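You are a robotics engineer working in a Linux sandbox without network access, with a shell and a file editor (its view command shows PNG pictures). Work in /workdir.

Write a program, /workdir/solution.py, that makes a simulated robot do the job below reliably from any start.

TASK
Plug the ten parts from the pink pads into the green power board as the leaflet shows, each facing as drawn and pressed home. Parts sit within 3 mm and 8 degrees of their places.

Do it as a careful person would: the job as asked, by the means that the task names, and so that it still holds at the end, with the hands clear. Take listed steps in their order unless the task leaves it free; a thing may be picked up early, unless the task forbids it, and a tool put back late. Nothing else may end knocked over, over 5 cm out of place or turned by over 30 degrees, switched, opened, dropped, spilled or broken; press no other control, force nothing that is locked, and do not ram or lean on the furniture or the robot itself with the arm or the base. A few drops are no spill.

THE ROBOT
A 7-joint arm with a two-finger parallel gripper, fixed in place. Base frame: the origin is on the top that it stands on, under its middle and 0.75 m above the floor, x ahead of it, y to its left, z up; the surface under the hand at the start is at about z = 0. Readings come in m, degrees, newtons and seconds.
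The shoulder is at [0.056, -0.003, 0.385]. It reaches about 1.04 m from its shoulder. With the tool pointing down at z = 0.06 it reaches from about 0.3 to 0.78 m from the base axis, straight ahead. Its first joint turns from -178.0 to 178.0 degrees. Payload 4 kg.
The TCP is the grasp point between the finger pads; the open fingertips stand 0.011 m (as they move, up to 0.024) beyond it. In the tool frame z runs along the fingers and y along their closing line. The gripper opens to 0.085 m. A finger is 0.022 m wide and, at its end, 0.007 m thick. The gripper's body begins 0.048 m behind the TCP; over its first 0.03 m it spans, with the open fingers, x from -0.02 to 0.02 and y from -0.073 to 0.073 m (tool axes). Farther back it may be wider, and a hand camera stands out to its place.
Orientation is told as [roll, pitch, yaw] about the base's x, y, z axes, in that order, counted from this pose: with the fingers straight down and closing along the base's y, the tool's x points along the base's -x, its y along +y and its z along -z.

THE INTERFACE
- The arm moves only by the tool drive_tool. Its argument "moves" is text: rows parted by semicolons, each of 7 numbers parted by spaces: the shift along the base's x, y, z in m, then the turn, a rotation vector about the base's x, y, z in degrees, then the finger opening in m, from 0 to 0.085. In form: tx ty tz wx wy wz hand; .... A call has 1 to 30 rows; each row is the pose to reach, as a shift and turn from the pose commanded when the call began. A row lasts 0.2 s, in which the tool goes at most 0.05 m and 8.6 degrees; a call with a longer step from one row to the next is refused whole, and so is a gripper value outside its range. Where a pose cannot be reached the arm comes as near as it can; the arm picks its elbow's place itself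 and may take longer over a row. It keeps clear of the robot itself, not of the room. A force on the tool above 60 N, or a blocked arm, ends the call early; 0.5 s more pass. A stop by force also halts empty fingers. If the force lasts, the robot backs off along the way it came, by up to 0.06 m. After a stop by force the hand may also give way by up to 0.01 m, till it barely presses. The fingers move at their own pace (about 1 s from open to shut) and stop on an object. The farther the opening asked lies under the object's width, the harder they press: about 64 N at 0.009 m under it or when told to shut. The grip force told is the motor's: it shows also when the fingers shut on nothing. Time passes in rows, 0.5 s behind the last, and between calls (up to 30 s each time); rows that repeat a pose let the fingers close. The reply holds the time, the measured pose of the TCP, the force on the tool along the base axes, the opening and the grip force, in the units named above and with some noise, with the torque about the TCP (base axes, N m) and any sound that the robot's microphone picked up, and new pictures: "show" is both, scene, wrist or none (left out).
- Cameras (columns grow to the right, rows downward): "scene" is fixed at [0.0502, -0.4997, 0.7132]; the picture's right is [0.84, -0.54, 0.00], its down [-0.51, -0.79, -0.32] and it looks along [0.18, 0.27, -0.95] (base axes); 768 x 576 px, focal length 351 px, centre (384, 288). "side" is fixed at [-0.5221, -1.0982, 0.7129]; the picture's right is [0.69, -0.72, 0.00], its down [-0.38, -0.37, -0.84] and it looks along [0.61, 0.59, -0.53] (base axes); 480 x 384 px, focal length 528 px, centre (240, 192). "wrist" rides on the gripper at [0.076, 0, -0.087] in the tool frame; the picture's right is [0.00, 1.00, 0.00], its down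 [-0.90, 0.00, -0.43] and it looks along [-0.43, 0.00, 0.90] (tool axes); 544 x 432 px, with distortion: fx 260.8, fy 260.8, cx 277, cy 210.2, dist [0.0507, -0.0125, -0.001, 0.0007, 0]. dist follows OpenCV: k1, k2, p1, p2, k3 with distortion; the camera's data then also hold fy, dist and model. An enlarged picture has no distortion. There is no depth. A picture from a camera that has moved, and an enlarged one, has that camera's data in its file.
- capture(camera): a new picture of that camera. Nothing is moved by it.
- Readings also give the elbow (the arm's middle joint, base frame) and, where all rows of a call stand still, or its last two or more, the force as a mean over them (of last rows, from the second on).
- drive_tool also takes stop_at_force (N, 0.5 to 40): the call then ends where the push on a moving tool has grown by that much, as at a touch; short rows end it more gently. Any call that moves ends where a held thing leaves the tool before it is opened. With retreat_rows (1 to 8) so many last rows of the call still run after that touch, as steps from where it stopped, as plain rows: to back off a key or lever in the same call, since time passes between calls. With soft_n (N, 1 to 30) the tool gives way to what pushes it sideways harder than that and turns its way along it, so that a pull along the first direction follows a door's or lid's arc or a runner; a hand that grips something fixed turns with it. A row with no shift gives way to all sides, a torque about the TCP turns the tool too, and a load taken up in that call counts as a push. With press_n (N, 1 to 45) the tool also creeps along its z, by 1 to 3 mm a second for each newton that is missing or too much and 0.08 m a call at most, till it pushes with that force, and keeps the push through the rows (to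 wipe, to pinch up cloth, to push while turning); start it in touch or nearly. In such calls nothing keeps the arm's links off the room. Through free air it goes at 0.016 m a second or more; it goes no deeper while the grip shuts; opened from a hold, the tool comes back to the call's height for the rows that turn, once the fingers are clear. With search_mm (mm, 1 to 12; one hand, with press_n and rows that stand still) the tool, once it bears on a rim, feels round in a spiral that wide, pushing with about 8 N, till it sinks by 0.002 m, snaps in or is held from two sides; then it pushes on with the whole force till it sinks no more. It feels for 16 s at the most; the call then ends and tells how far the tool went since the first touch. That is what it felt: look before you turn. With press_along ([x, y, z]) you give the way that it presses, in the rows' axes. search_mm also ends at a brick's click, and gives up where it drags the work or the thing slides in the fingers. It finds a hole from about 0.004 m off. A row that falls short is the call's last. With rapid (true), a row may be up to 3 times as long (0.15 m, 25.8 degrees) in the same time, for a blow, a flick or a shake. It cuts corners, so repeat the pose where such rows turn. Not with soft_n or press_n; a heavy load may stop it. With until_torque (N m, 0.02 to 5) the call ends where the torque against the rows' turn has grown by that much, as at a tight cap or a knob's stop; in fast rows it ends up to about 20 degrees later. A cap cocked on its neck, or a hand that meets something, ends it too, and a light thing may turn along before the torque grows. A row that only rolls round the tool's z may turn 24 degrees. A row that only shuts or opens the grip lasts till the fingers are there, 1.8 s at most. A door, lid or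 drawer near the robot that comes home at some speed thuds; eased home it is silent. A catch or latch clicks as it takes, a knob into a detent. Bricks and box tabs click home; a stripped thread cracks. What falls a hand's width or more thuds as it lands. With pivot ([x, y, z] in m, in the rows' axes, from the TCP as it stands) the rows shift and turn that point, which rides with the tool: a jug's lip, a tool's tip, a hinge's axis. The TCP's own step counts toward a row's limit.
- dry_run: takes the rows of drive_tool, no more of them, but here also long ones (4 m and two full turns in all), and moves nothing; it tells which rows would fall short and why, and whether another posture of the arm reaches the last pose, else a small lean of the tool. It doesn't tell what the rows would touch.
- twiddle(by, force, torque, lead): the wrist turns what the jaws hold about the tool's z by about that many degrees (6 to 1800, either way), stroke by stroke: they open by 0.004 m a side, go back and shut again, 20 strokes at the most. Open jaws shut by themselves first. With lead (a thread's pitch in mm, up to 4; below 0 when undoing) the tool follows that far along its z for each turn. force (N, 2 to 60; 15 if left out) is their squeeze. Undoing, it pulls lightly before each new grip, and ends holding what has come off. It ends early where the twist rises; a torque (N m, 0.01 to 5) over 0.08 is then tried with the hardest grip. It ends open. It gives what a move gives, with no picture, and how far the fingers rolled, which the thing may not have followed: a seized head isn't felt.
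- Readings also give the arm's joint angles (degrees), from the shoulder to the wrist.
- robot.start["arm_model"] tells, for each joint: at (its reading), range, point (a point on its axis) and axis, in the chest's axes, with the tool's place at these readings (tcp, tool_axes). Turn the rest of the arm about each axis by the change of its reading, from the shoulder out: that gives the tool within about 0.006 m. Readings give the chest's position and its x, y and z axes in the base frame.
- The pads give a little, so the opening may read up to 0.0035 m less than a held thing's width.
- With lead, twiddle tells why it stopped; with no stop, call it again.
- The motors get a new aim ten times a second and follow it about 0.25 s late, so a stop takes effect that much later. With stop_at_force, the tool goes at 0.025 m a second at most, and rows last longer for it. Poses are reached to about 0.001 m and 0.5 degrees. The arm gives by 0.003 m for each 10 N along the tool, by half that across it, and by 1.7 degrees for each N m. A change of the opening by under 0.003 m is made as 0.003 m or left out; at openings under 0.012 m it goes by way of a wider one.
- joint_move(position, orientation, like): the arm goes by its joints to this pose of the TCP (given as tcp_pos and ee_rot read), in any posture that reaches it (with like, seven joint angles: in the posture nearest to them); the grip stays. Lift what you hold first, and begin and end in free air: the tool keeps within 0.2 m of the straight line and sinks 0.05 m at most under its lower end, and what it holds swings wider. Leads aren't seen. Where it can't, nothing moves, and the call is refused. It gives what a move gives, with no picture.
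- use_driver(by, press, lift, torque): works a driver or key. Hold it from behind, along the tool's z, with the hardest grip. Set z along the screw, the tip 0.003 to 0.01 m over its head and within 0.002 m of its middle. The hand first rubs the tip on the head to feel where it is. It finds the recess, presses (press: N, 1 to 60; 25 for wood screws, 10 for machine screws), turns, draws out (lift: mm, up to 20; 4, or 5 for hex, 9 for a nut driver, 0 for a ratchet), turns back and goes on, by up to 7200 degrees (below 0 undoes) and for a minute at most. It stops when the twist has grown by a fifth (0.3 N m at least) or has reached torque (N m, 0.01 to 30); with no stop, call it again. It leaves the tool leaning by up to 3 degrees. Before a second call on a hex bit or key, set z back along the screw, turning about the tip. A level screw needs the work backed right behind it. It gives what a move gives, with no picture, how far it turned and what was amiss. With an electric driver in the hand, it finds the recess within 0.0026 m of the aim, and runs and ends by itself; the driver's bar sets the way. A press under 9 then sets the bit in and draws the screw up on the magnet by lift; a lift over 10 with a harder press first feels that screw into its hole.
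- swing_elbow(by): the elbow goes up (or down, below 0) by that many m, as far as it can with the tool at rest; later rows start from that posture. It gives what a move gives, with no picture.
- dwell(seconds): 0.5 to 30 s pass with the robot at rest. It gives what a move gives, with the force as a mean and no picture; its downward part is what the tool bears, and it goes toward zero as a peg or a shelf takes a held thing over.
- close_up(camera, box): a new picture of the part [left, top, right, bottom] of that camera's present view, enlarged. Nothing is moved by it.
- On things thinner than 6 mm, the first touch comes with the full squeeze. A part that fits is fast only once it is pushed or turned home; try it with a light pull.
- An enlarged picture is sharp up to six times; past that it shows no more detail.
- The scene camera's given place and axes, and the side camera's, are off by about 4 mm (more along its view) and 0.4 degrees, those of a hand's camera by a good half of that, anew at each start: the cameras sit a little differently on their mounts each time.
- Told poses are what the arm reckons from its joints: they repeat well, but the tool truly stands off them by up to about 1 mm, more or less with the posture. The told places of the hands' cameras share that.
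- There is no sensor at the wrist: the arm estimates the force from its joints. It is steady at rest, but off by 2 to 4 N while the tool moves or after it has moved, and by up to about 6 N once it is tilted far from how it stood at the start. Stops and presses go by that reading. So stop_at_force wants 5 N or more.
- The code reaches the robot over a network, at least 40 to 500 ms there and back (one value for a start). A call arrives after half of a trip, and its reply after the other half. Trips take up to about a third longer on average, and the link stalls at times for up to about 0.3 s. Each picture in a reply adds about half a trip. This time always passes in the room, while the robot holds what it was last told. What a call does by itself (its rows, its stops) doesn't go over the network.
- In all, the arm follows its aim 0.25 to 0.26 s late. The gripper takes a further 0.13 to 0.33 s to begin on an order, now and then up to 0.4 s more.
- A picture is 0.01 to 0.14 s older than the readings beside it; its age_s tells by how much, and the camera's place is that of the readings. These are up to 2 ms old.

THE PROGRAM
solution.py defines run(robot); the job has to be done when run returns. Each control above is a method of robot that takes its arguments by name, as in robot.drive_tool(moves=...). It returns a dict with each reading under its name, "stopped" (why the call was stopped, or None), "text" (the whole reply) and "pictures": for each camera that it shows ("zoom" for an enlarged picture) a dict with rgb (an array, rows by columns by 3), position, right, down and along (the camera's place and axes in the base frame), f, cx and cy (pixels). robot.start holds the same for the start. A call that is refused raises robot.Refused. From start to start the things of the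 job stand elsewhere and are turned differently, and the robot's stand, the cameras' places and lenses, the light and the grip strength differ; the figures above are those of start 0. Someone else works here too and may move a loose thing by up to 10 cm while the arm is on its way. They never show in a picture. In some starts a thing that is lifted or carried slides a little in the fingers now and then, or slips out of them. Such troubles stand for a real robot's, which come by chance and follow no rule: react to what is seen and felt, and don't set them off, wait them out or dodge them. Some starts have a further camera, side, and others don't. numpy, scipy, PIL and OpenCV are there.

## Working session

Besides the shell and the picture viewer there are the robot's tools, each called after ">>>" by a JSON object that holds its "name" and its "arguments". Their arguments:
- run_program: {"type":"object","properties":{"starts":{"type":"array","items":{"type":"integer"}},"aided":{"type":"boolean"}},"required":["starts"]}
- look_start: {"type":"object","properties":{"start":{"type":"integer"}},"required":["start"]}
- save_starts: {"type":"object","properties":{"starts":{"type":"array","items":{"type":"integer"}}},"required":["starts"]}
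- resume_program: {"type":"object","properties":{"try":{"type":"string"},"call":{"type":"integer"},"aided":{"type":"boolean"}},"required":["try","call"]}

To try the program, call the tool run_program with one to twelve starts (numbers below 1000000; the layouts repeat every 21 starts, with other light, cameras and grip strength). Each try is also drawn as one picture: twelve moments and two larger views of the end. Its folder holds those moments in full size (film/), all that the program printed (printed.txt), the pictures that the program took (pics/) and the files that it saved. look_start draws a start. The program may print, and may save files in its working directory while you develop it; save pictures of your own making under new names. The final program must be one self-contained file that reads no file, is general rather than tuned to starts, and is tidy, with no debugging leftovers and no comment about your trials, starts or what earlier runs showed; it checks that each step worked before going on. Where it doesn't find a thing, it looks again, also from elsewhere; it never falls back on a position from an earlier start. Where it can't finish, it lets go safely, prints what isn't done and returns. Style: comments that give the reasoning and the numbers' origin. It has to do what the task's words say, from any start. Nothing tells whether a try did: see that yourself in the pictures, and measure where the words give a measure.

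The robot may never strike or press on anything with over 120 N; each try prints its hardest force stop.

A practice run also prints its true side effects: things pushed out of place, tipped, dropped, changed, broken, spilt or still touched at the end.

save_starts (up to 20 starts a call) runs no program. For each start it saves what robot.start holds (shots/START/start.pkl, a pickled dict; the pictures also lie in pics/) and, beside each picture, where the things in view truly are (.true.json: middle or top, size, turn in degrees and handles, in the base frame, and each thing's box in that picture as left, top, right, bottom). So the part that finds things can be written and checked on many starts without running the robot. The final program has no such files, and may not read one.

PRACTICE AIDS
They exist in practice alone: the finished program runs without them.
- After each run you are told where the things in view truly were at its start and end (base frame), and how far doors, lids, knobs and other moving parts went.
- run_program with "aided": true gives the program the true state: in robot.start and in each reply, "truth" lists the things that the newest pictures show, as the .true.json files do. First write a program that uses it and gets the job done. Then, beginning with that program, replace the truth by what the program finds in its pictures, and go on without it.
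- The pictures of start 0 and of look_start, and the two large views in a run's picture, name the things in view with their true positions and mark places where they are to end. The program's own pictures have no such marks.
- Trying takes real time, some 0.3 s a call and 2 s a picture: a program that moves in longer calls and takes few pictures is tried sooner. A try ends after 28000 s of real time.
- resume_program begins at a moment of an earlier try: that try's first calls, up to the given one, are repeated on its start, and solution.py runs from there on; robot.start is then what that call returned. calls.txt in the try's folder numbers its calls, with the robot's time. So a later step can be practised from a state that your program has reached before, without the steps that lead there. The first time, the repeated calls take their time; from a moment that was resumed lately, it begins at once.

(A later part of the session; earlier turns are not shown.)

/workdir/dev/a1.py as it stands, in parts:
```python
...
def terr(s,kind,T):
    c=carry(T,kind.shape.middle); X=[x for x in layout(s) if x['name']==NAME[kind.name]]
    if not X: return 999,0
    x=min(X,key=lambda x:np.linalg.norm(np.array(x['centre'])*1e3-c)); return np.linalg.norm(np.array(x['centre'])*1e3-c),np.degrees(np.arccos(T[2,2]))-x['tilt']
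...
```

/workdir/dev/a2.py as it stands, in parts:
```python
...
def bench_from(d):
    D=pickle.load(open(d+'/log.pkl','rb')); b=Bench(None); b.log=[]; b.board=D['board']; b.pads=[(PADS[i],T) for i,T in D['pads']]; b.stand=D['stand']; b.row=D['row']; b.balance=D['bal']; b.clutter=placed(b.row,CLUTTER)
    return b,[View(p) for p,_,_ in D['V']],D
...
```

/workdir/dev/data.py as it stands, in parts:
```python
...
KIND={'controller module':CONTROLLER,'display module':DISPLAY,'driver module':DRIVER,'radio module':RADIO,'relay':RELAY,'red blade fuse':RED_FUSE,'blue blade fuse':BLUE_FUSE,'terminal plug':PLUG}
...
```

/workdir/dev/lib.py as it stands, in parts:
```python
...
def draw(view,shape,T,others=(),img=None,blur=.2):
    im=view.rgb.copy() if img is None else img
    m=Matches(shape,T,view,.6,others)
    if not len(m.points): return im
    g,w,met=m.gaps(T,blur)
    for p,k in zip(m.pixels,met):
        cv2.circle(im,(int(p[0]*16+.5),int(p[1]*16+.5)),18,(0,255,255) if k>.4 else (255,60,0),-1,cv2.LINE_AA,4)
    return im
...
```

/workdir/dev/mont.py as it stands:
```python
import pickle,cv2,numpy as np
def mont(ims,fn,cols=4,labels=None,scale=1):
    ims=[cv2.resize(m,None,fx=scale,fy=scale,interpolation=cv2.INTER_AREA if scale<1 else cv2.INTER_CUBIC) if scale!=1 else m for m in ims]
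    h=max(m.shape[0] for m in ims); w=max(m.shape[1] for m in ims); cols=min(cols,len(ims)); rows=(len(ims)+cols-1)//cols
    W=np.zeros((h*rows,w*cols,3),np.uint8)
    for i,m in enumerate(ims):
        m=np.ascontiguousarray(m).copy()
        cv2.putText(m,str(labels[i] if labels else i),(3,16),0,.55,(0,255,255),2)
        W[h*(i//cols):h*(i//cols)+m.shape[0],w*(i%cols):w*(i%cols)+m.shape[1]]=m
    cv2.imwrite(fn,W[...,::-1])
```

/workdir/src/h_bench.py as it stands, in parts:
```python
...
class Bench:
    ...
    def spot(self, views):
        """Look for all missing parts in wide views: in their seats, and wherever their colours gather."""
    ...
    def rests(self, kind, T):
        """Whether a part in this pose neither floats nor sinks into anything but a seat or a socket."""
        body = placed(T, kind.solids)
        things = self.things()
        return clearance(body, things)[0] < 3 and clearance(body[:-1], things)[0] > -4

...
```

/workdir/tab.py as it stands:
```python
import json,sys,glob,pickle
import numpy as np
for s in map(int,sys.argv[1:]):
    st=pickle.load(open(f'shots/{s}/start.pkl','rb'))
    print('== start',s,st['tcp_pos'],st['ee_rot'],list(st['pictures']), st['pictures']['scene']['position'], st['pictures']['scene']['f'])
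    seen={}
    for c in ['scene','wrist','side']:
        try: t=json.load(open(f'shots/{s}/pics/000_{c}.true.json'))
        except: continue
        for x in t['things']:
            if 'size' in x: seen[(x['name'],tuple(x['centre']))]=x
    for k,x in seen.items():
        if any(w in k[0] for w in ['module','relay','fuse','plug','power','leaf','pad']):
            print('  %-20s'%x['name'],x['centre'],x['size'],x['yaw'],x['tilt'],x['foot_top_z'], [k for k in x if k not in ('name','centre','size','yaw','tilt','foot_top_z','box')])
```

```bash
cd /workdir && cat src/f_sight.py src/g_plane.py
```

```text
# ----------------------------------------------------------------------------
# Finding a part's pose from its colours
# ----------------------------------------------------------------------------

# Colours in a picture that is balanced so that the pads come out as PINK.
PINK, WOOD = (170, 120, 132), (150, 100, 45)
PAINTS = dict(black=(40, 41, 42), white=(220, 224, 223), yellow=(224, 204, 40), navy=(53, 100, 179),
              purple=(89, 52, 127), teal=(30, 94, 100), blue=(59, 131, 228), red=(201, 53, 48),
              green=(110, 209, 97), gold=(208, 170, 57), metal=(180, 186, 184))
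BLACK, *SHINY = (list(PAINTS).index(name) for name in ("black", "gold", "metal"))
SURE = 2.0  # the most that one pixel may say for or against a colour (a log of odds)
BINS = (48, 48, 16)


def colour_bins(rgb):
    """Bin by the logs of red / green, blue / green and brightness: shade shifts only the last."""
    r, g, b = np.moveaxis(np.log(np.minimum(rgb, 300) + 12), -1, 0)  # the 12 calms the grain of dark pixels
    index = [(r - g + 1.2) / 3, (b - g + 1.6) / 3, (np.maximum(np.maximum(r, g), b) - 2.6) / 3.2]
    return np.ravel_multi_index([(v * n).astype(int) for v, n in zip(index, BINS)], BINS, mode="clip")


def density(rgb, blur):
    counts = np.bincount(colour_bins(rgb).ravel(), minlength=np.prod(BINS)).reshape(BINS)
    return gaussian_filter(counts / max(counts.sum(), 1), blur, mode="nearest").ravel()


@functools.cache
def paint_densities():
    """How each paint may look: lit directly or by what the pads and the wood throw back, with gloss or glare."""
    def linear(colour):
        return (np.array(colour) / 255) ** 2.2

    where, direct, strength, glaring, sheen = np.random.default_rng(0).random((5, 30000, 1))
    bounce = 0.5 * np.where(where < 0.7, linear(PINK), linear(WOOD))
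    light = (bounce + direct ** 0.7 * (1 - bounce)) * 0.45 * 3.7 ** strength
    gloss = np.where(glaring < 0.12, 0.5 * sheen ** 2, light * (0.007 + 0.032 * sheen))
    return np.array([density(255 * (linear(paint) * light + gloss) ** (1 / 2.2), (1, 1, 0.6)) for paint in PAINTS.values()])


@functools.cache
def paint_numbers(shape):
    """Each box's place in PAINTS, or one past the end for colours that tell nothing."""
    return np.array([list(PAINTS).index(b[2]) if b[2] in PAINTS else len(PAINTS) for b in shape.boxes])


class Evidence:
    """What each pixel of a view says for each paint, against the colours that surround the target.

    Pixels within `radius` of the target do not count as surroundings. Those that show one of the
    other shapes say nothing, unless it is a pad or the bare board, which no part resembles.
    """

    def __init__(self, view, balance, target, radius=0, others=()):
        self.view, self.eye = view, view.T[:3, 3]
        depth = carry(inv(view.T), target)[2]
        self.scale = max(round(0.4 * view.f / depth), 1)  # pixels of about 0.4 mm are fine enough
        self.grain = self.scale * depth / view.f
        w, h = view.size // self.scale
        rgb = cv2.resize(view.rgb[:h * self.scale, :w * self.scale], (w, h), interpolation=cv2.INTER_AREA) * balance
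        self.pixels = (np.dstack(np.meshgrid(np.arange(w), np.arange(h))) + 0.5) * self.scale - 0.5
        self.depth, self.taken, self.says = np.full((h, w), np.inf), np.zeros((h, w), bool), np.zeros((h, w))
        for shape, T in others:
            self.leave_out(shape, T)
        far = np.linalg.norm(self.pixels - view.project(target), axis=2) * depth / view.f > radius
        around = rgb[far & ~self.taken][::3]
        usual = density(np.concatenate([around * shade for shade in (1, 1, 0.7, 0.5, 0.35)]), (0.8, 0.8, 0.8))
        odds = (paint_densities() + 1e-5) / (usual + 0.03 * paint_densities().sum(0) + 4e-5)
        odds[SHINY] = 0.5 + 0.5 * odds[SHINY]  # these often mirror their surroundings
        # So do glossy black faces, dimly: no dark pixel (under about 80) speaks against black.
        dark = np.arange(len(usual)) % BINS[2] <= 9
        odds[BLACK, dark] = np.maximum(odds[BLACK, dark], 1)
        table = np.c_[np.clip(np.log(odds), -SURE, SURE).T / SURE, np.zeros(len(usual))]
        self.says = np.float32(table)[colour_bins(rgb)]
        self.says[self.taken] = self.says[[0, -1]] = self.says[:, [0, -1]] = 0

    def leave_out(self, shape, T):
        cells, boxes, far = self.covered(shape, T)
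        self.depth[cells] = far
        self.taken[cells] = np.array([b[2] not in ("pink", "board") for b in shape.boxes])[boxes]
        self.says[self.taken] = 0

    def covered(self, shape, T):
        """The cells in which a shape shows in front of the others, which of its boxes shows there, and how far."""
        corners = self.view.project(carry(T, shape.corners)) / self.scale
        (left, top), (right, bottom) = np.clip([corners.min(0), corners.max(0) + 2], 0, 1e4).astype(int)
        back, window = inv(T), np.s_[top:bottom, left:right]
        first, far = shape.hit(carry(back, self.eye), self.view.rays(self.pixels[window]) @ back[:3, :3].T)
        rows, columns = np.nonzero(far < self.depth[window])
        return (rows + top, columns + left), first[rows, columns], far[rows, columns]

    def rate(self, shape, T):
        """How much of a shape's picture (mm2) has the right colours, less how much has wrong ones; and its area."""
        cells, boxes, _ = self.covered(shape, T)
        paints = paint_numbers(shape)[boxes]
        counts = np.where(np.isin(paints, SHINY), 0.3, paints < len(PAINTS)) * ~self.taken[cells]
        return np.array([self.says[(*cells, paints)].sum(), counts.sum()]) * self.grain ** 2

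    def rate_many(self, shape, R, middles):
        """The first figure of rate, roughly, for many turns and places of the shape's middle."""
        ways, points, boxes, areas = shape.aspects
        aspect = (np.float32(np.einsum("nij,ni->nj", R, self.eye - middles)) @ ways.T).argmax(1)
        back = inv(self.view.T)
        c = points[aspect] @ np.float32(back[:3, :3] @ R).transpose(0, 2, 1) + np.float32(carry(back, middles))[:, None]
        h, w, n = self.says.shape
        column, row = (np.clip((c[..., k] / c[..., 2] * self.view.f + self.view.centre[k] + 0.5) / self.scale,
                               0, most - 1).astype(int) for k, most in enumerate((w, h)))
        said = self.says.ravel()[(row * w + column) * n + paint_numbers(shape)[boxes][aspect]]
        return said.mean(1) * areas[aspect]

    def heat(self, kind, grid):
        """How much more of each of a kind's telling colours shows at each point of a level grid than around it."""
        cells = (self.view.project(grid) + 0.5) / self.scale - 0.5
        blur = 0.5 * kind.radius / (grid[0, 1, 0] - grid[0, 0, 0])
        shares = []
        for name in kind.tells:
            shown = sample(np.maximum(self.says[..., list(PAINTS).index(name)], 0) ** 2, cells)
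            shares.append(cv2.GaussianBlur(shown, (0, 0), blur) - 1.5 * cv2.GaussianBlur(shown, (0, 0), 3 * blur))
        return np.prod(np.maximum(shares, 0), axis=0) ** (1 / len(shares))


def guesses(kind, evidence, T, spread, most=8):
    """Distinct likely poses near T, by hill climbing from many random ones.

    spread holds, as rows, the shifts (mm) and turns (radians) by which the pose may be off; turns
    of a radian or more mean that the part may lie any way up.
    """
    shape, chance = kind.shape, np.random.default_rng(0)
    tumbled = np.abs(spread[:, 3:]).max() >= 1

    def rated(R, p):
        return R, p, sum(e.rate_many(shape, R, p) for e in evidence)

    def shaken(R, p, mm, degrees):
        sizes = np.maximum(np.linalg.norm(spread[:, :3], axis=1) / mm, np.linalg.norm(spread[:, 3:], axis=1) / np.radians(degrees))
        steps = chance.normal(size=(len(p), len(spread))) @ (spread / np.maximum(sizes, 1)[:, None])
        return rated(Rotation.from_rotvec(steps[:, 3:]).as_matrix() @ R, p + steps[:, :3])

    def climbed(R, p, score, rounds, mm, degrees):
        for _ in range(rounds):
            new = shaken(R, p, mm, degrees)
            better = new[2] > score
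            R[better], p[better], score[better] = (values[better] for values in new)
        return R, p, score

    def best(R, p, score, count, degrees):
        order = np.argsort(-score)[:600]
        likeness = np.max([R[order].reshape(-1, 9) @ (R[order] @ S[:3, :3]).reshape(-1, 9).T for S in kind.turns], axis=0)
        order = order[~np.triu(likeness > 1 + 2 * np.cos(np.radians(degrees)) + 1e-6, 1).any(0)][:count]
        return R[order], p[order], score[order]

    R, p, score = shaken(T[:3, :3], np.tile(carry(T, shape.middle), (3000, 1)), 100, 360)
    if tumbled:
        # Once the place is roughly known, spend the guesses on the turn.
        p = np.median(p[np.argsort(-score)[:40]], axis=0) + chance.normal(0, 2, (8000, 3))
        found = climbed(*best(*rated(Rotation.random(len(p), chance).as_matrix(), p), 500, 0), 12, 1.2, 8)
        found = best(*climbed(*best(*found, 120, 15), 20, 0.7, 5), 30, 25)
        # A boxy part looks much the same after quarter turns about its body, so try those of the best too.
        R, p, _ = best(*found, 6, 25)
        turned = R[:, None] @ Rotation.create_group("O").as_matrix()
        p = p[:, None] + (R[:, None] - turned) @ (kind.body - shape.middle)
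        found = map(np.concatenate, zip(found, rated(turned.reshape(-1, 3, 3), p.reshape(-1, 3))))
    else:
        found = best(R, p, score, 100, 0)
    apart = 20 if tumbled else 5
    R, p, score = best(*climbed(*best(*climbed(*found, 25, 0.7, 5), 24, apart), 50, 0.3, 2.5), most, apart)
    return [pose(r, c - r @ shape.middle) for r, c, s in zip(R, p, score) if s >= score[0] - 0.3 * abs(score[0])]


class Sighting:
    """A pose fitted to the edges, with how well the colours match (-1 to 1) and the share of edges met."""

    def __init__(self, kind, evidence, T, others, prior=None):
        self.T, self.share = fit(kind.shape, T, [e.view for e in evidence], (2, 1.2, 0.6), prior, others)
        self.right, area = sum(e.rate(kind.shape, self.T) for e in evidence)
        self.match, self.prior = self.right / (area + 20), prior


def likeliest(kind, evidence, starts, others, shakes=0):
    """The best of the fits from these (pose, prior) pairs; shaking it gets it out of near misses."""
    def merit(s):
        return 0.6 * s.right / most + s.share

    found = [Sighting(kind, evidence, T, others, prior) for T, prior in starts]
    most, chance = max(max(abs(s.right) for s in found), 1), np.random.default_rng(0)
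    best = max(found, key=merit)
    for count in range(shakes):
        if count > 3 and best.share > 0.72:
            break
        size = (1 + count % 2) * np.array([0.4, 0.4, 0.4, 0.08, 0.08, 0.08])
        T = nudged(best.T @ shift(kind.body), chance.normal(0, size)) @ shift(-kind.body)
        best = max(best, Sighting(kind, evidence, T, others, best.prior), key=merit)
    return best


def anyhow(mm):
    return np.diag([mm, mm, mm, 3, 3, 3.0])


def trust(mm, degrees):
    """The inverse covariance of a pose that is good to so much along, and about, each axis."""
    return np.diag(1 / np.r_[np.broadcast_to(mm, 3), np.radians(np.broadcast_to(degrees, 3))] ** 2)


# ----------------------------------------------------------------------------
# Finding the big things roughly, by their hue in pictures laid flat onto the bench
# ----------------------------------------------------------------------------

def level_grid(middle, half, step, z):
    ticks = np.arange(-(half // step), half // step + 1) * float(step)
    return np.dstack([*np.meshgrid(middle[0] + ticks, middle[1] + ticks), np.full((len(ticks),) * 2, z)])


def hues(views, grid):
    """Maps from 0 to 1 of what is pink in any view, and of what is unlike wood and pads in all of them.

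    Glare and the hand whiten or hide the wood, but in another place in each view.
    """
    pink, grey = np.zeros(grid.shape[:2], np.float32), np.full(grid.shape[:2], np.nan, np.float32)
    for view in views:
        pixels = view.project(grid)
        r, g, b = np.moveaxis(np.log(sample(cv2.GaussianBlur(view.rgb, (0, 0), 0.8), pixels) + np.float32(12)), -1, 0)
        # log(r / g) and log(b / g) are about 0.32 and 0.09 on the pads, 0.39 and -0.57 on the wood.
        pink = np.maximum(pink, np.clip(np.min([r - g - 0.12, 0.7 - r + g, b - g + 0.2], axis=0) / 0.1, 0, 1))
        grey = np.fmin(grey, np.where(view.inside(pixels), np.clip((0.22 - r + g) / 0.15, 0, 1), np.nan))
    return pink, np.nan_to_num(grey, nan=0.5)


def peaks(heat, apart, count):
    """Rows and columns of the highest points of a map, some cells apart."""
    heat, found = heat.copy(), []
    for _ in range(count):
        row, column = np.unravel_index(heat.argmax(), heat.shape)
        found.append((row, column))
        cv2.circle(heat, (int(column), int(row)), int(apart), -1.0, -1)
    return found


def beyond(points, size):
    """How far points lie outside a rectangle about the origin (below 0: inside)."""
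    return (np.abs(points[..., :2]) - np.divide(size, 2)).max(-1)


def rectangles(hue, grid, size, count):
    """Likely poses of a rectangle that has the hue while its rim of 16 mm has not, with scores up to 1."""
    step = grid[0, 1, 0] - grid[0, 0, 0]
    offsets = level_grid((0, 0), np.hypot(*size) / 2 + 24, step, 0)
    yaws, scores = np.arange(0, 180, np.degrees(2 * step / max(size))), []
    for yaw in yaws:
        out = beyond(offsets @ turn(EZ, yaw), size)
        inner, band, rim = (np.float32(part / part.sum()) for part in (out < 0, np.abs(out + 12) < 12, np.abs(out - 8) < 8))
        scores.append(cv2.filter2D(hue, -1, (inner + band) / 2 - rim, borderType=cv2.BORDER_REPLICATE))
    best, way = np.max(scores, axis=0), np.argmax(scores, axis=0)
    return [(pose(turn(EZ, yaws[way[cell]]), grid[cell] * [1, 1, 0]), best[cell])
            for cell in peaks(best, 0.8 * min(size) / step, count)]
```

```bash
cd /workdir && cat src/h_bench.py; cat dev/sv.py
```

```text
# ----------------------------------------------------------------------------
# What is where on the bench
# ----------------------------------------------------------------------------

BENCH = solids(((-2000, 2000), (-2000, 2000), (-50, 0)))
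PLATFORM = solids(((-92, 115), (-140, 300), (0, 103)))  # that the arm stands on
STAND = (420, 185, 270)  # the space that the leaflet and its stand take
# The board with the space under its PCB, and its two capacitors.
BOARD_SOLIDS = np.concatenate([BOARD.solids, solids(
    (span(0, 200), span(0, 124), (-PCB_TOP, 0)), (span(-90, 8), span(0, 8), (0, 9)), (span(-30, 8), span(1, 8), (0, 9)))])
# Tools lie beside the row of pads and board, the taller the farther out: (distance, height).
CLUTTER = solids(*[((-1500, 1500), (side * out, side * 1500), (0, height)) for side in (1, -1)
                   for out, height in ((115, 32), (230, 95), (330, 200), (500, 1000))])
LEVEL = trust((100, 100, 0.5), (0.15, 0.15, 100))  # for things that stand flat on the bench


class Part:
    """One of the ten parts: its pose, if known, and whether it is home in its socket."""

    def __init__(self, socket):
        self.socket, self.kind, self.name = socket, socket.kind, f"{socket.kind.name} ({socket.label})"
        self.T, self.home = None, False
        self.mistaken = []  # places where something only looked like it from afar


class Bench:
    def __init__(self, arm):
        self.arm, self.parts = arm, [Part(socket) for socket in SOCKETS]
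        self.board, self.pads, self.row, self.balance = None, [], None, np.ones(3)
        # Until the leaflet is found, the hand stays above its height everywhere.
        self.clutter, self.stand = solids(), solids(((-2000, 2000), (-2000, 2000), (0, STAND[2])))
        self.calibrated = False

    def placed_parts(self, but):
        poses = ((p, self.board @ p.socket.home if p.home else p.T) for p in self.parts if p is not but)
        return [(part.kind, T) for part, T in poses if T is not None]

    def shapes(self, but=None):
        return ([(pad.shape, T) for pad, T in self.pads] + [(BOARD, self.board)] * (self.board is not None)
                + [(kind.shape, T) for kind, T in self.placed_parts(but)])

    def things(self, but=None):
        """The solids of all that has been measured. What the fingers need not come near is grown by 1.5 mm."""
        shunned = np.concatenate([PLATFORM, self.stand] + [placed(T, kind.solids) for kind, T in self.placed_parts(but)])
        shunned[:, 4] += 1.5
        board = [] if self.board is None else [placed(self.board, BOARD_SOLIDS)]
        return np.concatenate([BENCH, shunned, *board] + [placed(T, pad.shape.solids) for pad, T in self.pads])

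    def obstacles(self, but=None):
        return np.concatenate([self.things(but), self.clutter])

    def views(self, target, distance, width, count, but=None, load=solids()):
        views = []
        for _ in range(count):
            self.arm.face(target, distance, self.obstacles(), [v.T[:3, 3] for v in views], self.things(but), load)
            views.append(self.arm.look(target, width))
        return views

    def survey(self):
        """Find the leaflet, the board, the pads and the parts on and around them."""
        if self.row is None:
            self.find_row()
        # Looking down on both ends and on the middle of the row shows the leaflet wherever it is in the way.
        views = []
        for along in (-300, -80, 80, 300):
            try:
                views += self.views(carry(self.row, (along, 0, 0)), 500, 1000, 1)
            except Mishap:
                continue
        grid = level_grid(self.row[:3, 3], 800, 4, 3)
        pink, grey = hues(views, grid)
        pads = [T for T, score in rectangles(pink, grid, (152, 152), 2) if score > 0.4]
        grey[beyond(grid - PLATFORM[0, 3], 2 * PLATFORM[0, 4, :2] + 60) < 0] = 0
        stands = [T for T, score in rectangles(grey, grid, STAND[:2], 3) if score > 0.4
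                  and min((np.linalg.norm(T[:2, 3] - pad[:2, 3]) for pad in pads), default=0) < 480]
        if len(pads) < 2 or not stands:
            raise Mishap("the pads and the leaflet are not all in sight")
        self.stand = placed(stands[0], solids((span(0, STAND[0] + 8), span(0, STAND[1] + 30), (0, STAND[2]))))
        self.board, self.pads = None, []
        for part in self.parts:
            part.T = None
        self.find_board(views)
        self.spot([view for T in pads for view in self.find_pad(T)])

    def find_row(self):
        """Find the two pads roughly: with the cameras as they stand, then from other places."""
        robot, grid = self.arm.robot, level_grid((0, 0), 900, 6, PAD_TOP)
        views = [View(picture) for picture in robot.start["pictures"].values()]
        start = heading(self.arm.T[:3, 3])
        for swing in (0, 35, -35, 70, -70, 105, -105, 140, -140):
            (a, _), (b, score) = rectangles(hues(views, grid)[0], grid, (155, 155), 2)
            if score > 0.5:
                self.row = pose(turn(EZ, heading(b[:3, 3] - a[:3, 3])), (a[:3, 3] + b[:3, 3]) / 2)
                self.clutter = placed(self.row, CLUTTER)
                return
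            views += self.views(turn(EZ, start + swing) @ (450 * EX), 480, 1000, 1)
            views.append(View(robot.capture(camera="scene")["pictures"]["scene"]))
        raise Mishap("the pads are not in sight")

    def find_board(self, overviews, load=solids()):
        grid = level_grid(self.row[:3, 3], 360, 3, PCB_TOP - 4)
        candidates = rectangles(hues(overviews, grid)[1], grid, (212, 134), 4)
        for rough, _ in sorted(candidates, key=lambda c: np.linalg.norm(c[0][:3, 3] - self.row[:3, 3]) / 1000 - c[1]):
            rough = shift(PCB_TOP * EZ) @ rough
            views = self.views(rough[:3, 3], 270, 290, 2, load=load)
            starts = [rough @ pose(turn(EZ, half + yaw), (0, aside, 0))
                      for half in (0, 180) for yaw, aside in ((0, 0), (3, 0), (-3, 0), (0, 6), (0, -6))]
            T, share = max((fit(BOARD, T, views[:1], (8, 5, 3, 1.5), (T, LEVEL / 25)) for T in starts), key=lambda f: f[1])
            if share > 0.4:
                self.board = T
                return self.measure_board(views, load)
        raise Mishap("the board is not in sight")

    def measure_board(self, views, load):
        """Fit the board; the first time also find how the camera sits, since all views must agree on it."""
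        arm = self.arm
        while len(views) < 5 and not self.calibrated:
            arm.face(self.board[:3, 3], 260, self.obstacles(), [v.T[:3, 3] for v in views], self.things(), load)
            views.append(arm.look(self.board[:3, 3], 270))
        seen = [inv(view.T) @ fit(BOARD, self.board, [view], (6, 4, 2.5, 1.2, 0.6))[0] for view in views]
        level = pose(turn(EZ, heading(self.board[:3, 0])), (*self.board[:2, 3], PCB_TOP))
        # A mount is off by about 2.5 mm and 0.25 degrees; one view is good to 0.3 mm and 0.17 degrees.
        loose = np.repeat([2.5, 0.004], 3) * (0.01 if self.calibrated else 1)

        def unknowns(x):
            return nudged(np.eye(4), x[:6]), nudged(level, np.r_[x[6:8], 0, 0, 0, x[8]])

        def errors(x):
            mount, board = unknowns(x)
            return np.concatenate([x[:6] / loose] + [difference(view.T @ mount @ T, board) / np.repeat([0.3, 0.003], 3)
                                                     for view, T in zip(views, seen)])

        mount, self.board = unknowns(least_squares(errors, np.zeros(9), loss="soft_l1", f_scale=2).x)
        arm.camera, self.calibrated = arm.camera @ mount, True

    def find_pad(self, rough):
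        views = self.views(rough[:3, 3] + 10 * EZ, 300, 320, 2)
        inner = carry(rough, level_grid((0, 0), 55, 3, PAD_TOP))
        self.balance = PINK / np.median([sample(view.rgb, view.project(inner)) for view in views], axis=(0, 1, 2))
        evidence = [Evidence(view, self.balance, rough[:3, 3], 0, self.shapes()) for view in views]
        options = []
        for pad, yaw in itertools.product(PADS, (0, 90, 180, 270)):
            T = rough @ pose(turn(EZ, yaw))
            T, share = fit(pad.shape, T, views, (10, 6, 3, 1.5), (T, LEVEL))
            # Empty seats tell by their edges which pad it is and how it lies, the others by the parts on them.
            ratings = [sum(e.rate(kind.shape, T @ seat) for e in evidence) for kind, seat in pad.seats]
            options.append((share + 0.15 * sum(max(right / (area + 20), 0) for right, area in ratings), pad, T))
        self.pads.append(max(options, key=lambda option: option[0])[1:])
        return views

    def seated(self, kind, near, within):
        """Starts for a fit: the part standing either way round in each of its seats near a point."""
        seats = [T @ seat for pad, T in self.pads for other, seat in pad.seats if other is kind]
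        poses = [T @ pose(turn(EZ, yaw)) for T in seats for yaw in (0, 180) if np.linalg.norm(T[:2, 3] - near[:2]) < within]
        return [(T, (T, trust(0.8, 2))) for T in poses]

    def spot(self, views):
        """Look for all missing parts in wide views: in their seats, and wherever their colours gather."""
        middles = [view.on_level(view.size / 2, 13) for view in views]
        grid = level_grid(np.mean(middles, axis=0), 200 + np.ptp(middles, axis=0).max() / 2, 2, 13)
        evidence = [Evidence(view, self.balance, middle, 0, self.shapes()) for view, middle in zip(views, middles)]
        for part in self.parts:
            if part.home or part.T is not None:
                continue
            kind, others = part.kind, self.shapes()
            heat = sum(e.heat(kind, grid) for e in evidence)
            places = [grid[cell] for cell in peaks(heat, kind.radius * 0.6, 5) if heat[cell] > 0.2 * heat.max()]
            trials = [(T[:3, 3], [(T, prior)]) for T, prior in self.seated(kind, grid[0, 0], np.inf)]
            candidates = []
            for place, starts in trials + [(place, None) for place in places]:
                near = [e for e in evidence if e.view.inside(e.view.project(place))]
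                if not near or any(np.linalg.norm(place[:2] - other[:2]) < 20 for other in part.mistaken):
                    continue
                starts = starts or [(T, None) for T in guesses(kind, near, shift(place - kind.shape.middle), anyhow(7), 4)]
                found = likeliest(kind, near, starts, others, 2)
                self.log.append((kind.name, len(near), found.match, found.share, found.T, found.right))
                # Real parts show at least 0.3 of each figure from this far, and mostly twice that.
                if min(found.match, found.share) > 0.2 and found.right > 40 and self.rests(kind, found.T):
                    candidates.append((0.5 * min(found.match, 0.6) + found.share, found.T))
                    if candidates[-1][0] > 0.9:
                        break
            if candidates:
                part.T = max(candidates, key=lambda candidate: candidate[0])[1]
                for e in evidence:
                    e.leave_out(kind.shape, part.T)

    def rests(self, kind, T):
        """Whether a part in this pose neither floats nor sinks into anything but a seat or a socket."""
        body = placed(T, kind.solids)
        things = self.things()
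        return clearance(body, things)[0] < 3 and clearance(body[:-1], things)[0] > -4

    def inspect(self, part):
        """Measure a part from close by; tells whether it still is where it was last seen."""
        kind, middle = part.kind, carry(part.T, part.kind.shape.middle)
        views, others = self.views(middle, 190, 3 * kind.radius, 2, but=part), self.shapes(part)
        evidence = [Evidence(view, self.balance, middle, kind.radius + 3, others) for view in views]
        starts = [(T, None) for T in [part.T, *guesses(kind, evidence, part.T, anyhow(4))]]
        found = likeliest(kind, evidence, starts + self.seated(kind, middle, 12), others, 24)
        self.log.append(("near " + kind.name, 0, found.match, found.share, found.T, found.right))
        part.T = found.T if found.match > 0.15 and found.share > 0.55 else None
        return part.T is not None

    def locate(self, part, last=None):
        """Make sure of a part's pose: where it was, else around there, else all over the work place."""
        if part.T is not None:
            last = carry(part.T, part.kind.shape.middle)
            if self.inspect(part):
                return
        lookouts = [] if last is None else [last * [1, 1, 0]]
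        lookouts += [None] + [carry(self.row, (along, aside, 0)) for aside in (0, 130, -130) for along in (0, 210, -210)]
        for target in lookouts:
            if target is None:
                self.survey()
            else:
                try:
                    self.spot(self.views(target + 10 * EZ, 300, 340, 2))
                except Mishap:
                    continue
            if part.T is not None:
                place = carry(part.T, part.kind.shape.middle)
                if self.inspect(part):
                    return
                part.mistaken.append(place)
        raise Lost(f"the {part.name} is nowhere in sight")


import pickle,time,traceback
def run(robot):
    arm=Arm(robot); b=Bench(arm); b.log=[]; V=[]
    ol=arm.look
    def look(t,w):
        v=ol(t,w); V.append((dict(rgb=v.rgb,f=v.f,cx=v.centre[0]+.5,cy=v.centre[1]+.5,right=v.T[:3,0],down=v.T[:3,1],along=v.T[:3,2],position=v.T[:3,3]/1000),t,w)); return v
    arm.look=look; t=time.time()
    try: b.survey()
    except Exception as e: print(traceback.format_exc()[-400:])
    pickle.dump(dict(V=V,log=b.log,row=b.row,board=b.board,pads=[(PADS.index(p),T) for p,T in b.pads],stand=b.stand,parts=[p.T for p in b.parts],cam=arm.camera,bal=b.balance),open('log.pkl','wb'))
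    print(len(V),'views; missing',[p.name for p in b.parts if p.T is None],round(time.time()-t))
```

View /workdir/start0/pics/000_scene.png

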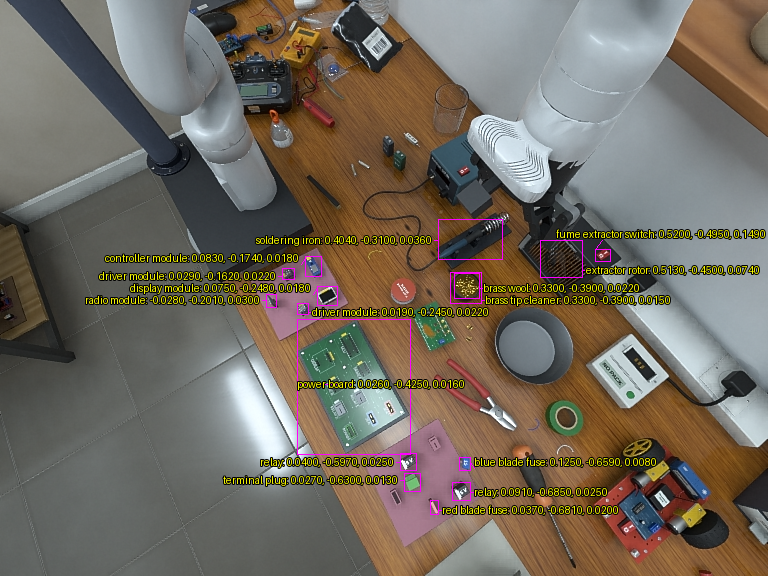

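```bash
cd /workdir && cat dev/lib.py dev/data.py dev/a1.py dev/a2.py; ls runs; ls runs/014*; python tab.py 1 | head -30
```

```text
import pickle,glob,json,sys,os,time
for _f in sorted(glob.glob('/workdir/src/[a-y]_*.py')): exec(compile(open(_f).read(),_f,'exec'))
exec(open('/workdir/dev/mont.py').read())
np.set_printoptions(precision=2,suppress=True,linewidth=170)
def draw(view,shape,T,others=(),img=None,blur=.2):
    im=view.rgb.copy() if img is None else img
    m=Matches(shape,T,view,.6,others)
    if not len(m.points): return im
    g,w,met=m.gaps(T,blur)
    for p,k in zip(m.pixels,met):
        cv2.circle(im,(int(p[0]*16+.5),int(p[1]*16+.5)),18,(0,255,255) if k>.4 else (255,60,0),-1,cv2.LINE_AA,4)
    return im
def crop(im,view,T,shape,half=170):
    c=view.project(carry(T,shape.middle)).astype(int); im=cv2.copyMakeBorder(im,600,600,600,600,0); c=np.clip(c,-300,800)+600
    return im[c[1]-half:c[1]+half,c[0]-half:c[0]+half]
def calibrate(make,P,groups,free,reaches=(1.5,1,.6,.5,.4),pri=.02,verbose=True,pitch=1.):
    """groups: list of dict(T=object pose, views=[View], others=..). Each view gets own small pose offset."""
    P=dict(P)
    for reach in reaches:
        S=Shape(make(P),pitch); dS=[]
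        for k in free:
            for e in (1e-3,-1e-3):
                Q=dict(P); Q[k]+=e; s=Shape(make(Q),pitch)
                if len(s.core)==len(S.core): break
            dS.append((s,e))
        n=len(free); nv=sum(len(g['views']) for g in groups); N=n+6*len(groups)+6*nv
        ms=[];iv=0
        for gi,g in enumerate(groups):
            g.setdefault('d',[np.zeros(6) for v in g['views']])
            for vi,v in enumerate(g['views']):
                T=nudged(g['T'],g['d'][vi]); m=Matches(S,T,v,reach,g.get('others',lambda v:())(v)); eye=carry(inv(T),v.T[:3,3])
                D=np.stack([(s.edges(eye)[0][m.index]-m.points)/e for s,e in dS],2) if n else np.zeros((len(m.points),3,0))
                ms.append((gi,vi,iv,m,D)); iv+=1
        for blur in reach*np.array([.5,.4,.3,.25,.2]):
            H=np.eye(N)*1e-3; b=np.zeros(N); H[:n,:n]+=np.eye(n)*pri*100
            for gi,vi,iv,m,D in ms:
                g=groups[gi]; T=nudged(g['T'],g['d'][vi])
                i1=n+6*gi; i2=n+6*len(groups)+6*iv
                W=1/np.array(g.get('sd',[.4]*3+[.002]*3))**2
                H[i2:i2+6,i2:i2+6]+=np.diag(W); b[i2:i2+6]-=W*g['d'][vi]
                if not len(m.points): continue
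                gap,w,_=m.gaps(T,blur); J=m.slopes(T); Jp=np.einsum('ni,nik->nk',J[:,:3]@T[:3,:3],D)
                idx=np.r_[np.arange(n),i1+np.arange(6),i2+np.arange(6)]; JJ=np.c_[Jp,J,J]
                H[np.ix_(idx,idx)]+=JJ.T*w@JJ/.04; b[idx]+=JJ.T@(w*gap)/.04
            x=np.linalg.solve(H,b)
            for i,k in enumerate(free): P[k]+=x[i]
            for gi,g in enumerate(groups): g['T']=nudged(g['T'],x[n+6*gi:n+6*gi+6])
            for gi,vi,iv,m,D in ms:
                groups[gi]['d'][vi]=groups[gi]['d'][vi]+x[n+6*len(groups)+6*iv:][:6]; m.points=m.points+D@x[:n]
    sd=np.sqrt(np.diag(np.linalg.inv(H)))[:n]
    if verbose: print(' '.join('%s=%.2f(%d)'%(k,P[k],s*100) for k,s in zip(free,sd)))
    return P
exec(open('/workdir/dev/lib.py').read())
KIND={'controller module':CONTROLLER,'display module':DISPLAY,'driver module':DRIVER,'radio module':RADIO,'relay':RELAY,'red blade fuse':RED_FUSE,'blue blade fuse':BLUE_FUSE,'terminal plug':PLUG}
RUNS={1:'012',3:'012',2:'013',4:'013',7:'013',8:'013',16:'013',17:'013'}
def load(s):
    L,tr,sc=pickle.load(open(f'/workdir/runs/{RUNS[s]}_start{s}/log.pkl','rb'))
    b=[x for x in tr if x['name']=='power board'][0]; T=pose(turn(EZ,b['yaw']),np.r_[np.array(b['centre'][:2])*1e3,22]); G=[]
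    for l in L[:4]:
        v=View(l['z'],l['T0']@CAMERA); Tk,q=fit(BOARD,T,[v],(6,4,2.5,1.2,.6)); G.append((inv(v.T)@Tk,v.T))
    def res(x):
        X=nudged(np.eye(4),x[:6]); B=nudged(T,np.r_[x[6:8],0,0,0,x[8]])
        return np.r_[np.ravel([difference(g[1]@X@g[0],B)/([.3]*3+[.003]*3) for g in G]),x[:6]/([2.5]*3+[.004]*3)]
    o=least_squares(res,np.zeros(9)); cam=CAMERA@nudged(np.eye(4),o.x[:6]); B=nudged(T,np.r_[o.x[6:8],0,0,0,o.x[8]])
    groups={}
    for l in L: groups.setdefault((l['tag'][0],tuple(l['tag'][1])),[]).append(View(l['z'],l['T0']@cam))
    px=[]
    for (n,c),V in groups.items():
        if n=='pad':
            for v in V:
                P=np.array(c)+np.dstack([*np.meshgrid(np.arange(-45,45,3.),np.arange(-45,45,3.)),np.full((30,30),-4.)]); px.append(sample(v.rgb,v.project(P)).reshape(-1,3))
    pink=np.median(np.concatenate(px),0)
    return groups,tr,np.array(PINK)/pink,B,o
def layout(s):
    seen={}
    for k in (s%21,s%21+21):
      for c in ['scene','wrist','side']:
        f=f'/workdir/shots/{k}/pics/000_{c}.true.json'
        if os.path.exists(f):
          for x in json.load(open(f))['things']:
            if 'size' in x: seen.setdefault((x['name'],tuple(np.round(x['centre'],2))),x)
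    return list(seen.values())
def padpose(s,name):
    x=[x for x in layout(s) if x['name']==name]
    return pose(turn(EZ,x[0]['yaw']),np.r_[np.array(x[0]['centre'][:2])*1e3,0]) if x else None
exec(open('/workdir/dev/data.py').read())
NAME={v.name:k for k,v in KIND.items()}
def terr(s,kind,T):
    c=carry(T,kind.shape.middle); X=[x for x in layout(s) if x['name']==NAME[kind.name]]
    if not X: return 999,0
    x=min(X,key=lambda x:np.linalg.norm(np.array(x['centre'])*1e3-c)); return np.linalg.norm(np.array(x['centre'])*1e3-c),np.degrees(np.arccos(T[2,2]))-x['tilt']
if __name__=='__main__':
  ims=[]
  for d in sys.argv[1:]:
    s=int(d.split('start')[1]); D=pickle.load(open(d+'/log.pkl','rb')); V=[View(p) for p,_,_ in D['V']]
    print(s,'board',D['board'][:3,3],'%.1f'%heading(D['board'][:3,0]),'pads',[(i,T[:3,3].round(),round(heading(T[:3,0]))) for i,T in D['pads']],'mount',(inv(CAMERA)@D['cam'])[:3,3])
    K={k.name:k for k in KIND.values()}
    print('   ',' | '.join('%s h%.2f %.2f/%.2f e%.0f/%.0f'%(n[:3],h,m,sh,*terr(s,K[n],T)) for n,h,m,sh,T,r in D['log']))
    g=carry(D['row'],level_grid((0,0),640,2,3))[200:-200]; pink,grey=hues(V[:4],g)
    im=np.uint8(np.dstack([pink,grey,grey])*200); S=D['stand'][0]
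    c=np.array([S[3]+a*S[4,0]*S[0]+b*S[4,1]*S[1] for a,b in((1,1),(1,-1),(-1,-1),(-1,1))]); c=carry(inv(D['row']),c)[:,:2]/2+[320,120]
    cv2.polylines(im,[c.astype(np.int32)],True,(255,255,0),1); ims.append(im)
  mont(ims,'pics/m1.png',3)
exec(open('/workdir/dev/a1.py').read().split("if __name__")[0])
def bench_from(d):
    D=pickle.load(open(d+'/log.pkl','rb')); b=Bench(None); b.log=[]; b.board=D['board']; b.pads=[(PADS[i],T) for i,T in D['pads']]; b.stand=D['stand']; b.row=D['row']; b.balance=D['bal']; b.clutter=placed(b.row,CLUTTER)
    return b,[View(p) for p,_,_ in D['V']],D
if __name__=='__main__':
  for d in sys.argv[1:]:
    s=int(d.split('start')[1]); b,V,D=bench_from(d); t=time.time(); b.spot(V[9:13]); K={k.name:k for k in KIND.values()}
    print(s,'%.0fs'%(time.time()-t),' | '.join(p.kind.name[:3]+(' NONE' if p.T is None else ' e%.0f/%.0f'%terr(s,p.kind,p.T)+''.join(' %.2f/%.2f'%(m,sh) for n,h,m,sh,T,r in b.log if T is p.T)) for p in b.parts))
    print('   false:',' | '.join('%s %.2f/%.2f r%.0f e%.0f'%(n[:3],m,sh,r,terr(s,K[n],T)[0]) for n,h,m,sh,T,r in b.log if min(m,sh)>.2 and r>40 and terr(s,K[n],T)[0]>8))
002_start1
004_start7
005_start0
006_start0
007_start0
008_start0
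009_start0
010_start0
011_start1
011_start3
012_start1
012_start3
013_start16
013_start17
013_start2
013_start4
013_start7
013_start8
014_start18
014_start6
014_start7
runs/014_start18:
calls.txt
film
film.png
log.pkl
pics
printed.txt
solution.py

runs/014_start6:
calls.txt
film
film.png
log.pkl
pics
printed.txt
solution.py

runs/014_start7:
calls.txt
film
film.png
log.pkl
pics
printed.txt
solution.py
== start 1 [0.4902, -0.1292, 0.2999] [0.0, 0.0, 0.0] ['scene', 'wrist', 'side'] [ 0.2201 -0.4994  0.5527] 276.8
  power board          [0.34, -0.269, 0.016] [0.216, 0.138, 0.031] -45.0 0 [0.0, 0.031] []
  controller module    [0.197, -0.06, 0.018] [0.046, 0.018, 0.014] -45.0 0 [0.011, 0.025] []
  display module       [0.288, -0.119, 0.012] [0.034, 0.028, 0.014] -156.0 41 [-0.006, 0.03] []
  driver module        [0.153, -0.092, 0.022] [0.02, 0.016, 0.021] 45.0 0 [0.011, 0.032] []
  driver module        [0.209, -0.186, 0.014] [0.02, 0.016, 0.021] -94.0 101 [0.004, 0.023] []
  radio module         [0.144, -0.16, 0.03] [0.02, 0.005, 0.038] -45.0 3 [0.011, 0.05] []
  relay                [0.581, -0.383, 0.01] [0.022, 0.015, 0.032] 32.0 90 [0.0, 0.021] []
  relay                [0.553, -0.418, 0.025] [0.022, 0.015, 0.032] 45.0 0 [0.009, 0.041] []
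  red blade fuse       [0.515, -0.457, 0.02] [0.019, 0.005, 0.019] -45.0 0 [0.011, 0.03] []
  blue blade fuse      [0.416, -0.37, 0.002] [0.019, 0.005, 0.019] 54.0 87 [-0.001, 0.005] []
  terminal plug        [0.47, -0.532, 0.01] [0.021, 0.013, 0.022] 1.0 90 [0.0, 0.019] []
```

```bash
cd /workdir && cat > dev/a3.py <<'E'
exec(open('/workdir/dev/a2.py').read().split("if __name__")[0].replace("exec(open('/workdir/dev/a1.py').read().split(\"","") if 0 else open('/workdir/dev/a2.py').read().rsplit("if __name__",1)[0])
d=sys.argv[1]; s=int(d.split('start')[1]); b,V,D=bench_from(d); b.spot(V[9:13]); K={k.name:k for k in KIND.values()}
for n,h,m,sh,T,r in b.log:
    if n==sys.argv[2]: print(n,h,'%.2f %.2f r%.0f'%(m,sh,r),T[:3,3],terr(s,K[n],T),b.rests(K[n],T))
ims=[]
for v in V[9:13]:
    im=v.rgb.copy()
    for p in b.parts:
        if p.T is not None: draw(v,p.kind.shape,p.T,img=im)
    ims.append(im)
mont(ims,'pics/m1.png',2)
E
python dev/a3.py runs/014_start7 relay
```

```text
relay 2 -0.93 0.15 r-1085 [ 497.71 -360.76   13.28] (np.float64(42.3499383554953), np.float64(-90.1447537480476)) False
relay 2 -0.98 0.18 r-1152 [ 494.42 -359.99   15.19] (np.float64(45.011993093190924), np.float64(-84.39519565629115)) False
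relay 2 0.19 0.66 r208 [ 553.71 -418.57   16.35] (np.float64(0.997941656292914), np.float64(0.8721393020777941)) True
relay 2 -0.14 0.60 r-157 [ 553.72 -418.65   16.05] (np.float64(1.203276879341053), np.float64(0.6437896866207582)) True
relay 2 0.72 0.59 r1312 [ 526.67 -341.51   11.88] (np.float64(1.093462387325386), np.float64(-0.6453800969514134)) False
relay 2 0.19 0.67 r207 [ 553.72 -418.56   16.38] (np.float64(0.9836826768805197), np.float64(0.841038580725019)) True
relay 2 0.72 0.59 r1312 [ 526.68 -341.51   11.9 ] (np.float64(1.0951107166709937), np.float64(-0.6142205053967444)) False
relay 2 0.72 0.11 r761 [ 21.39 -84.87   9.25] (np.float64(568.2259129646048), np.float64(27.839781805893452)) False
relay 2 0.23 0.08 r220 [ 520.21 -565.26   14.91] (np.float64(156.1200536646899), np.float64(92.65859881727033)) False
relay 2 -0.93 0.15 r-1085 [ 497.71 -360.76   13.28] (np.float64(42.3499383554953), np.float64(-90.1447537480476)) False
relay 2 -0.98 0.18 r-1152 [ 494.42 -359.99   15.19] (np.float64(45.011993093190924), np.float64(-84.39519565629115)) False
relay 2 0.19 0.66 r208 [ 553.71 -418.57   16.35] (np.float64(0.997941656292914), np.float64(0.8721393020777941)) True
relay 2 -0.14 0.60 r-157 [ 553.72 -418.65   16.05] (np.float64(1.203276879341053), np.float64(0.6437896866207582)) True
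relay 2 0.19 0.67 r207 [ 553.72 -418.56   16.38] (np.float64(0.9836826768805197), np.float64(0.841038580725019)) True
relay 2 0.72 0.11 r761 [ 21.39 -84.87   9.25] (np.float64(568.2259129646048), np.float64(27.839781805893452)) False
relay 2 0.23 0.08 r220 [ 520.21 -565.26   14.91] (np.float64(156.1200536646899), np.float64(92.65859881727033)) False
relay 1 0.38 0.12 r164 [ 540.41 -578.82    7.99] (np.float64(164.3540272043404), np.float64(64.31486844811539)) False
relay 1 0.21 0.53 r58 [ 129.02 -283.46   -2.21] (np.float64(405.51126983797457), np.float64(-65.69767327007867)) False
```

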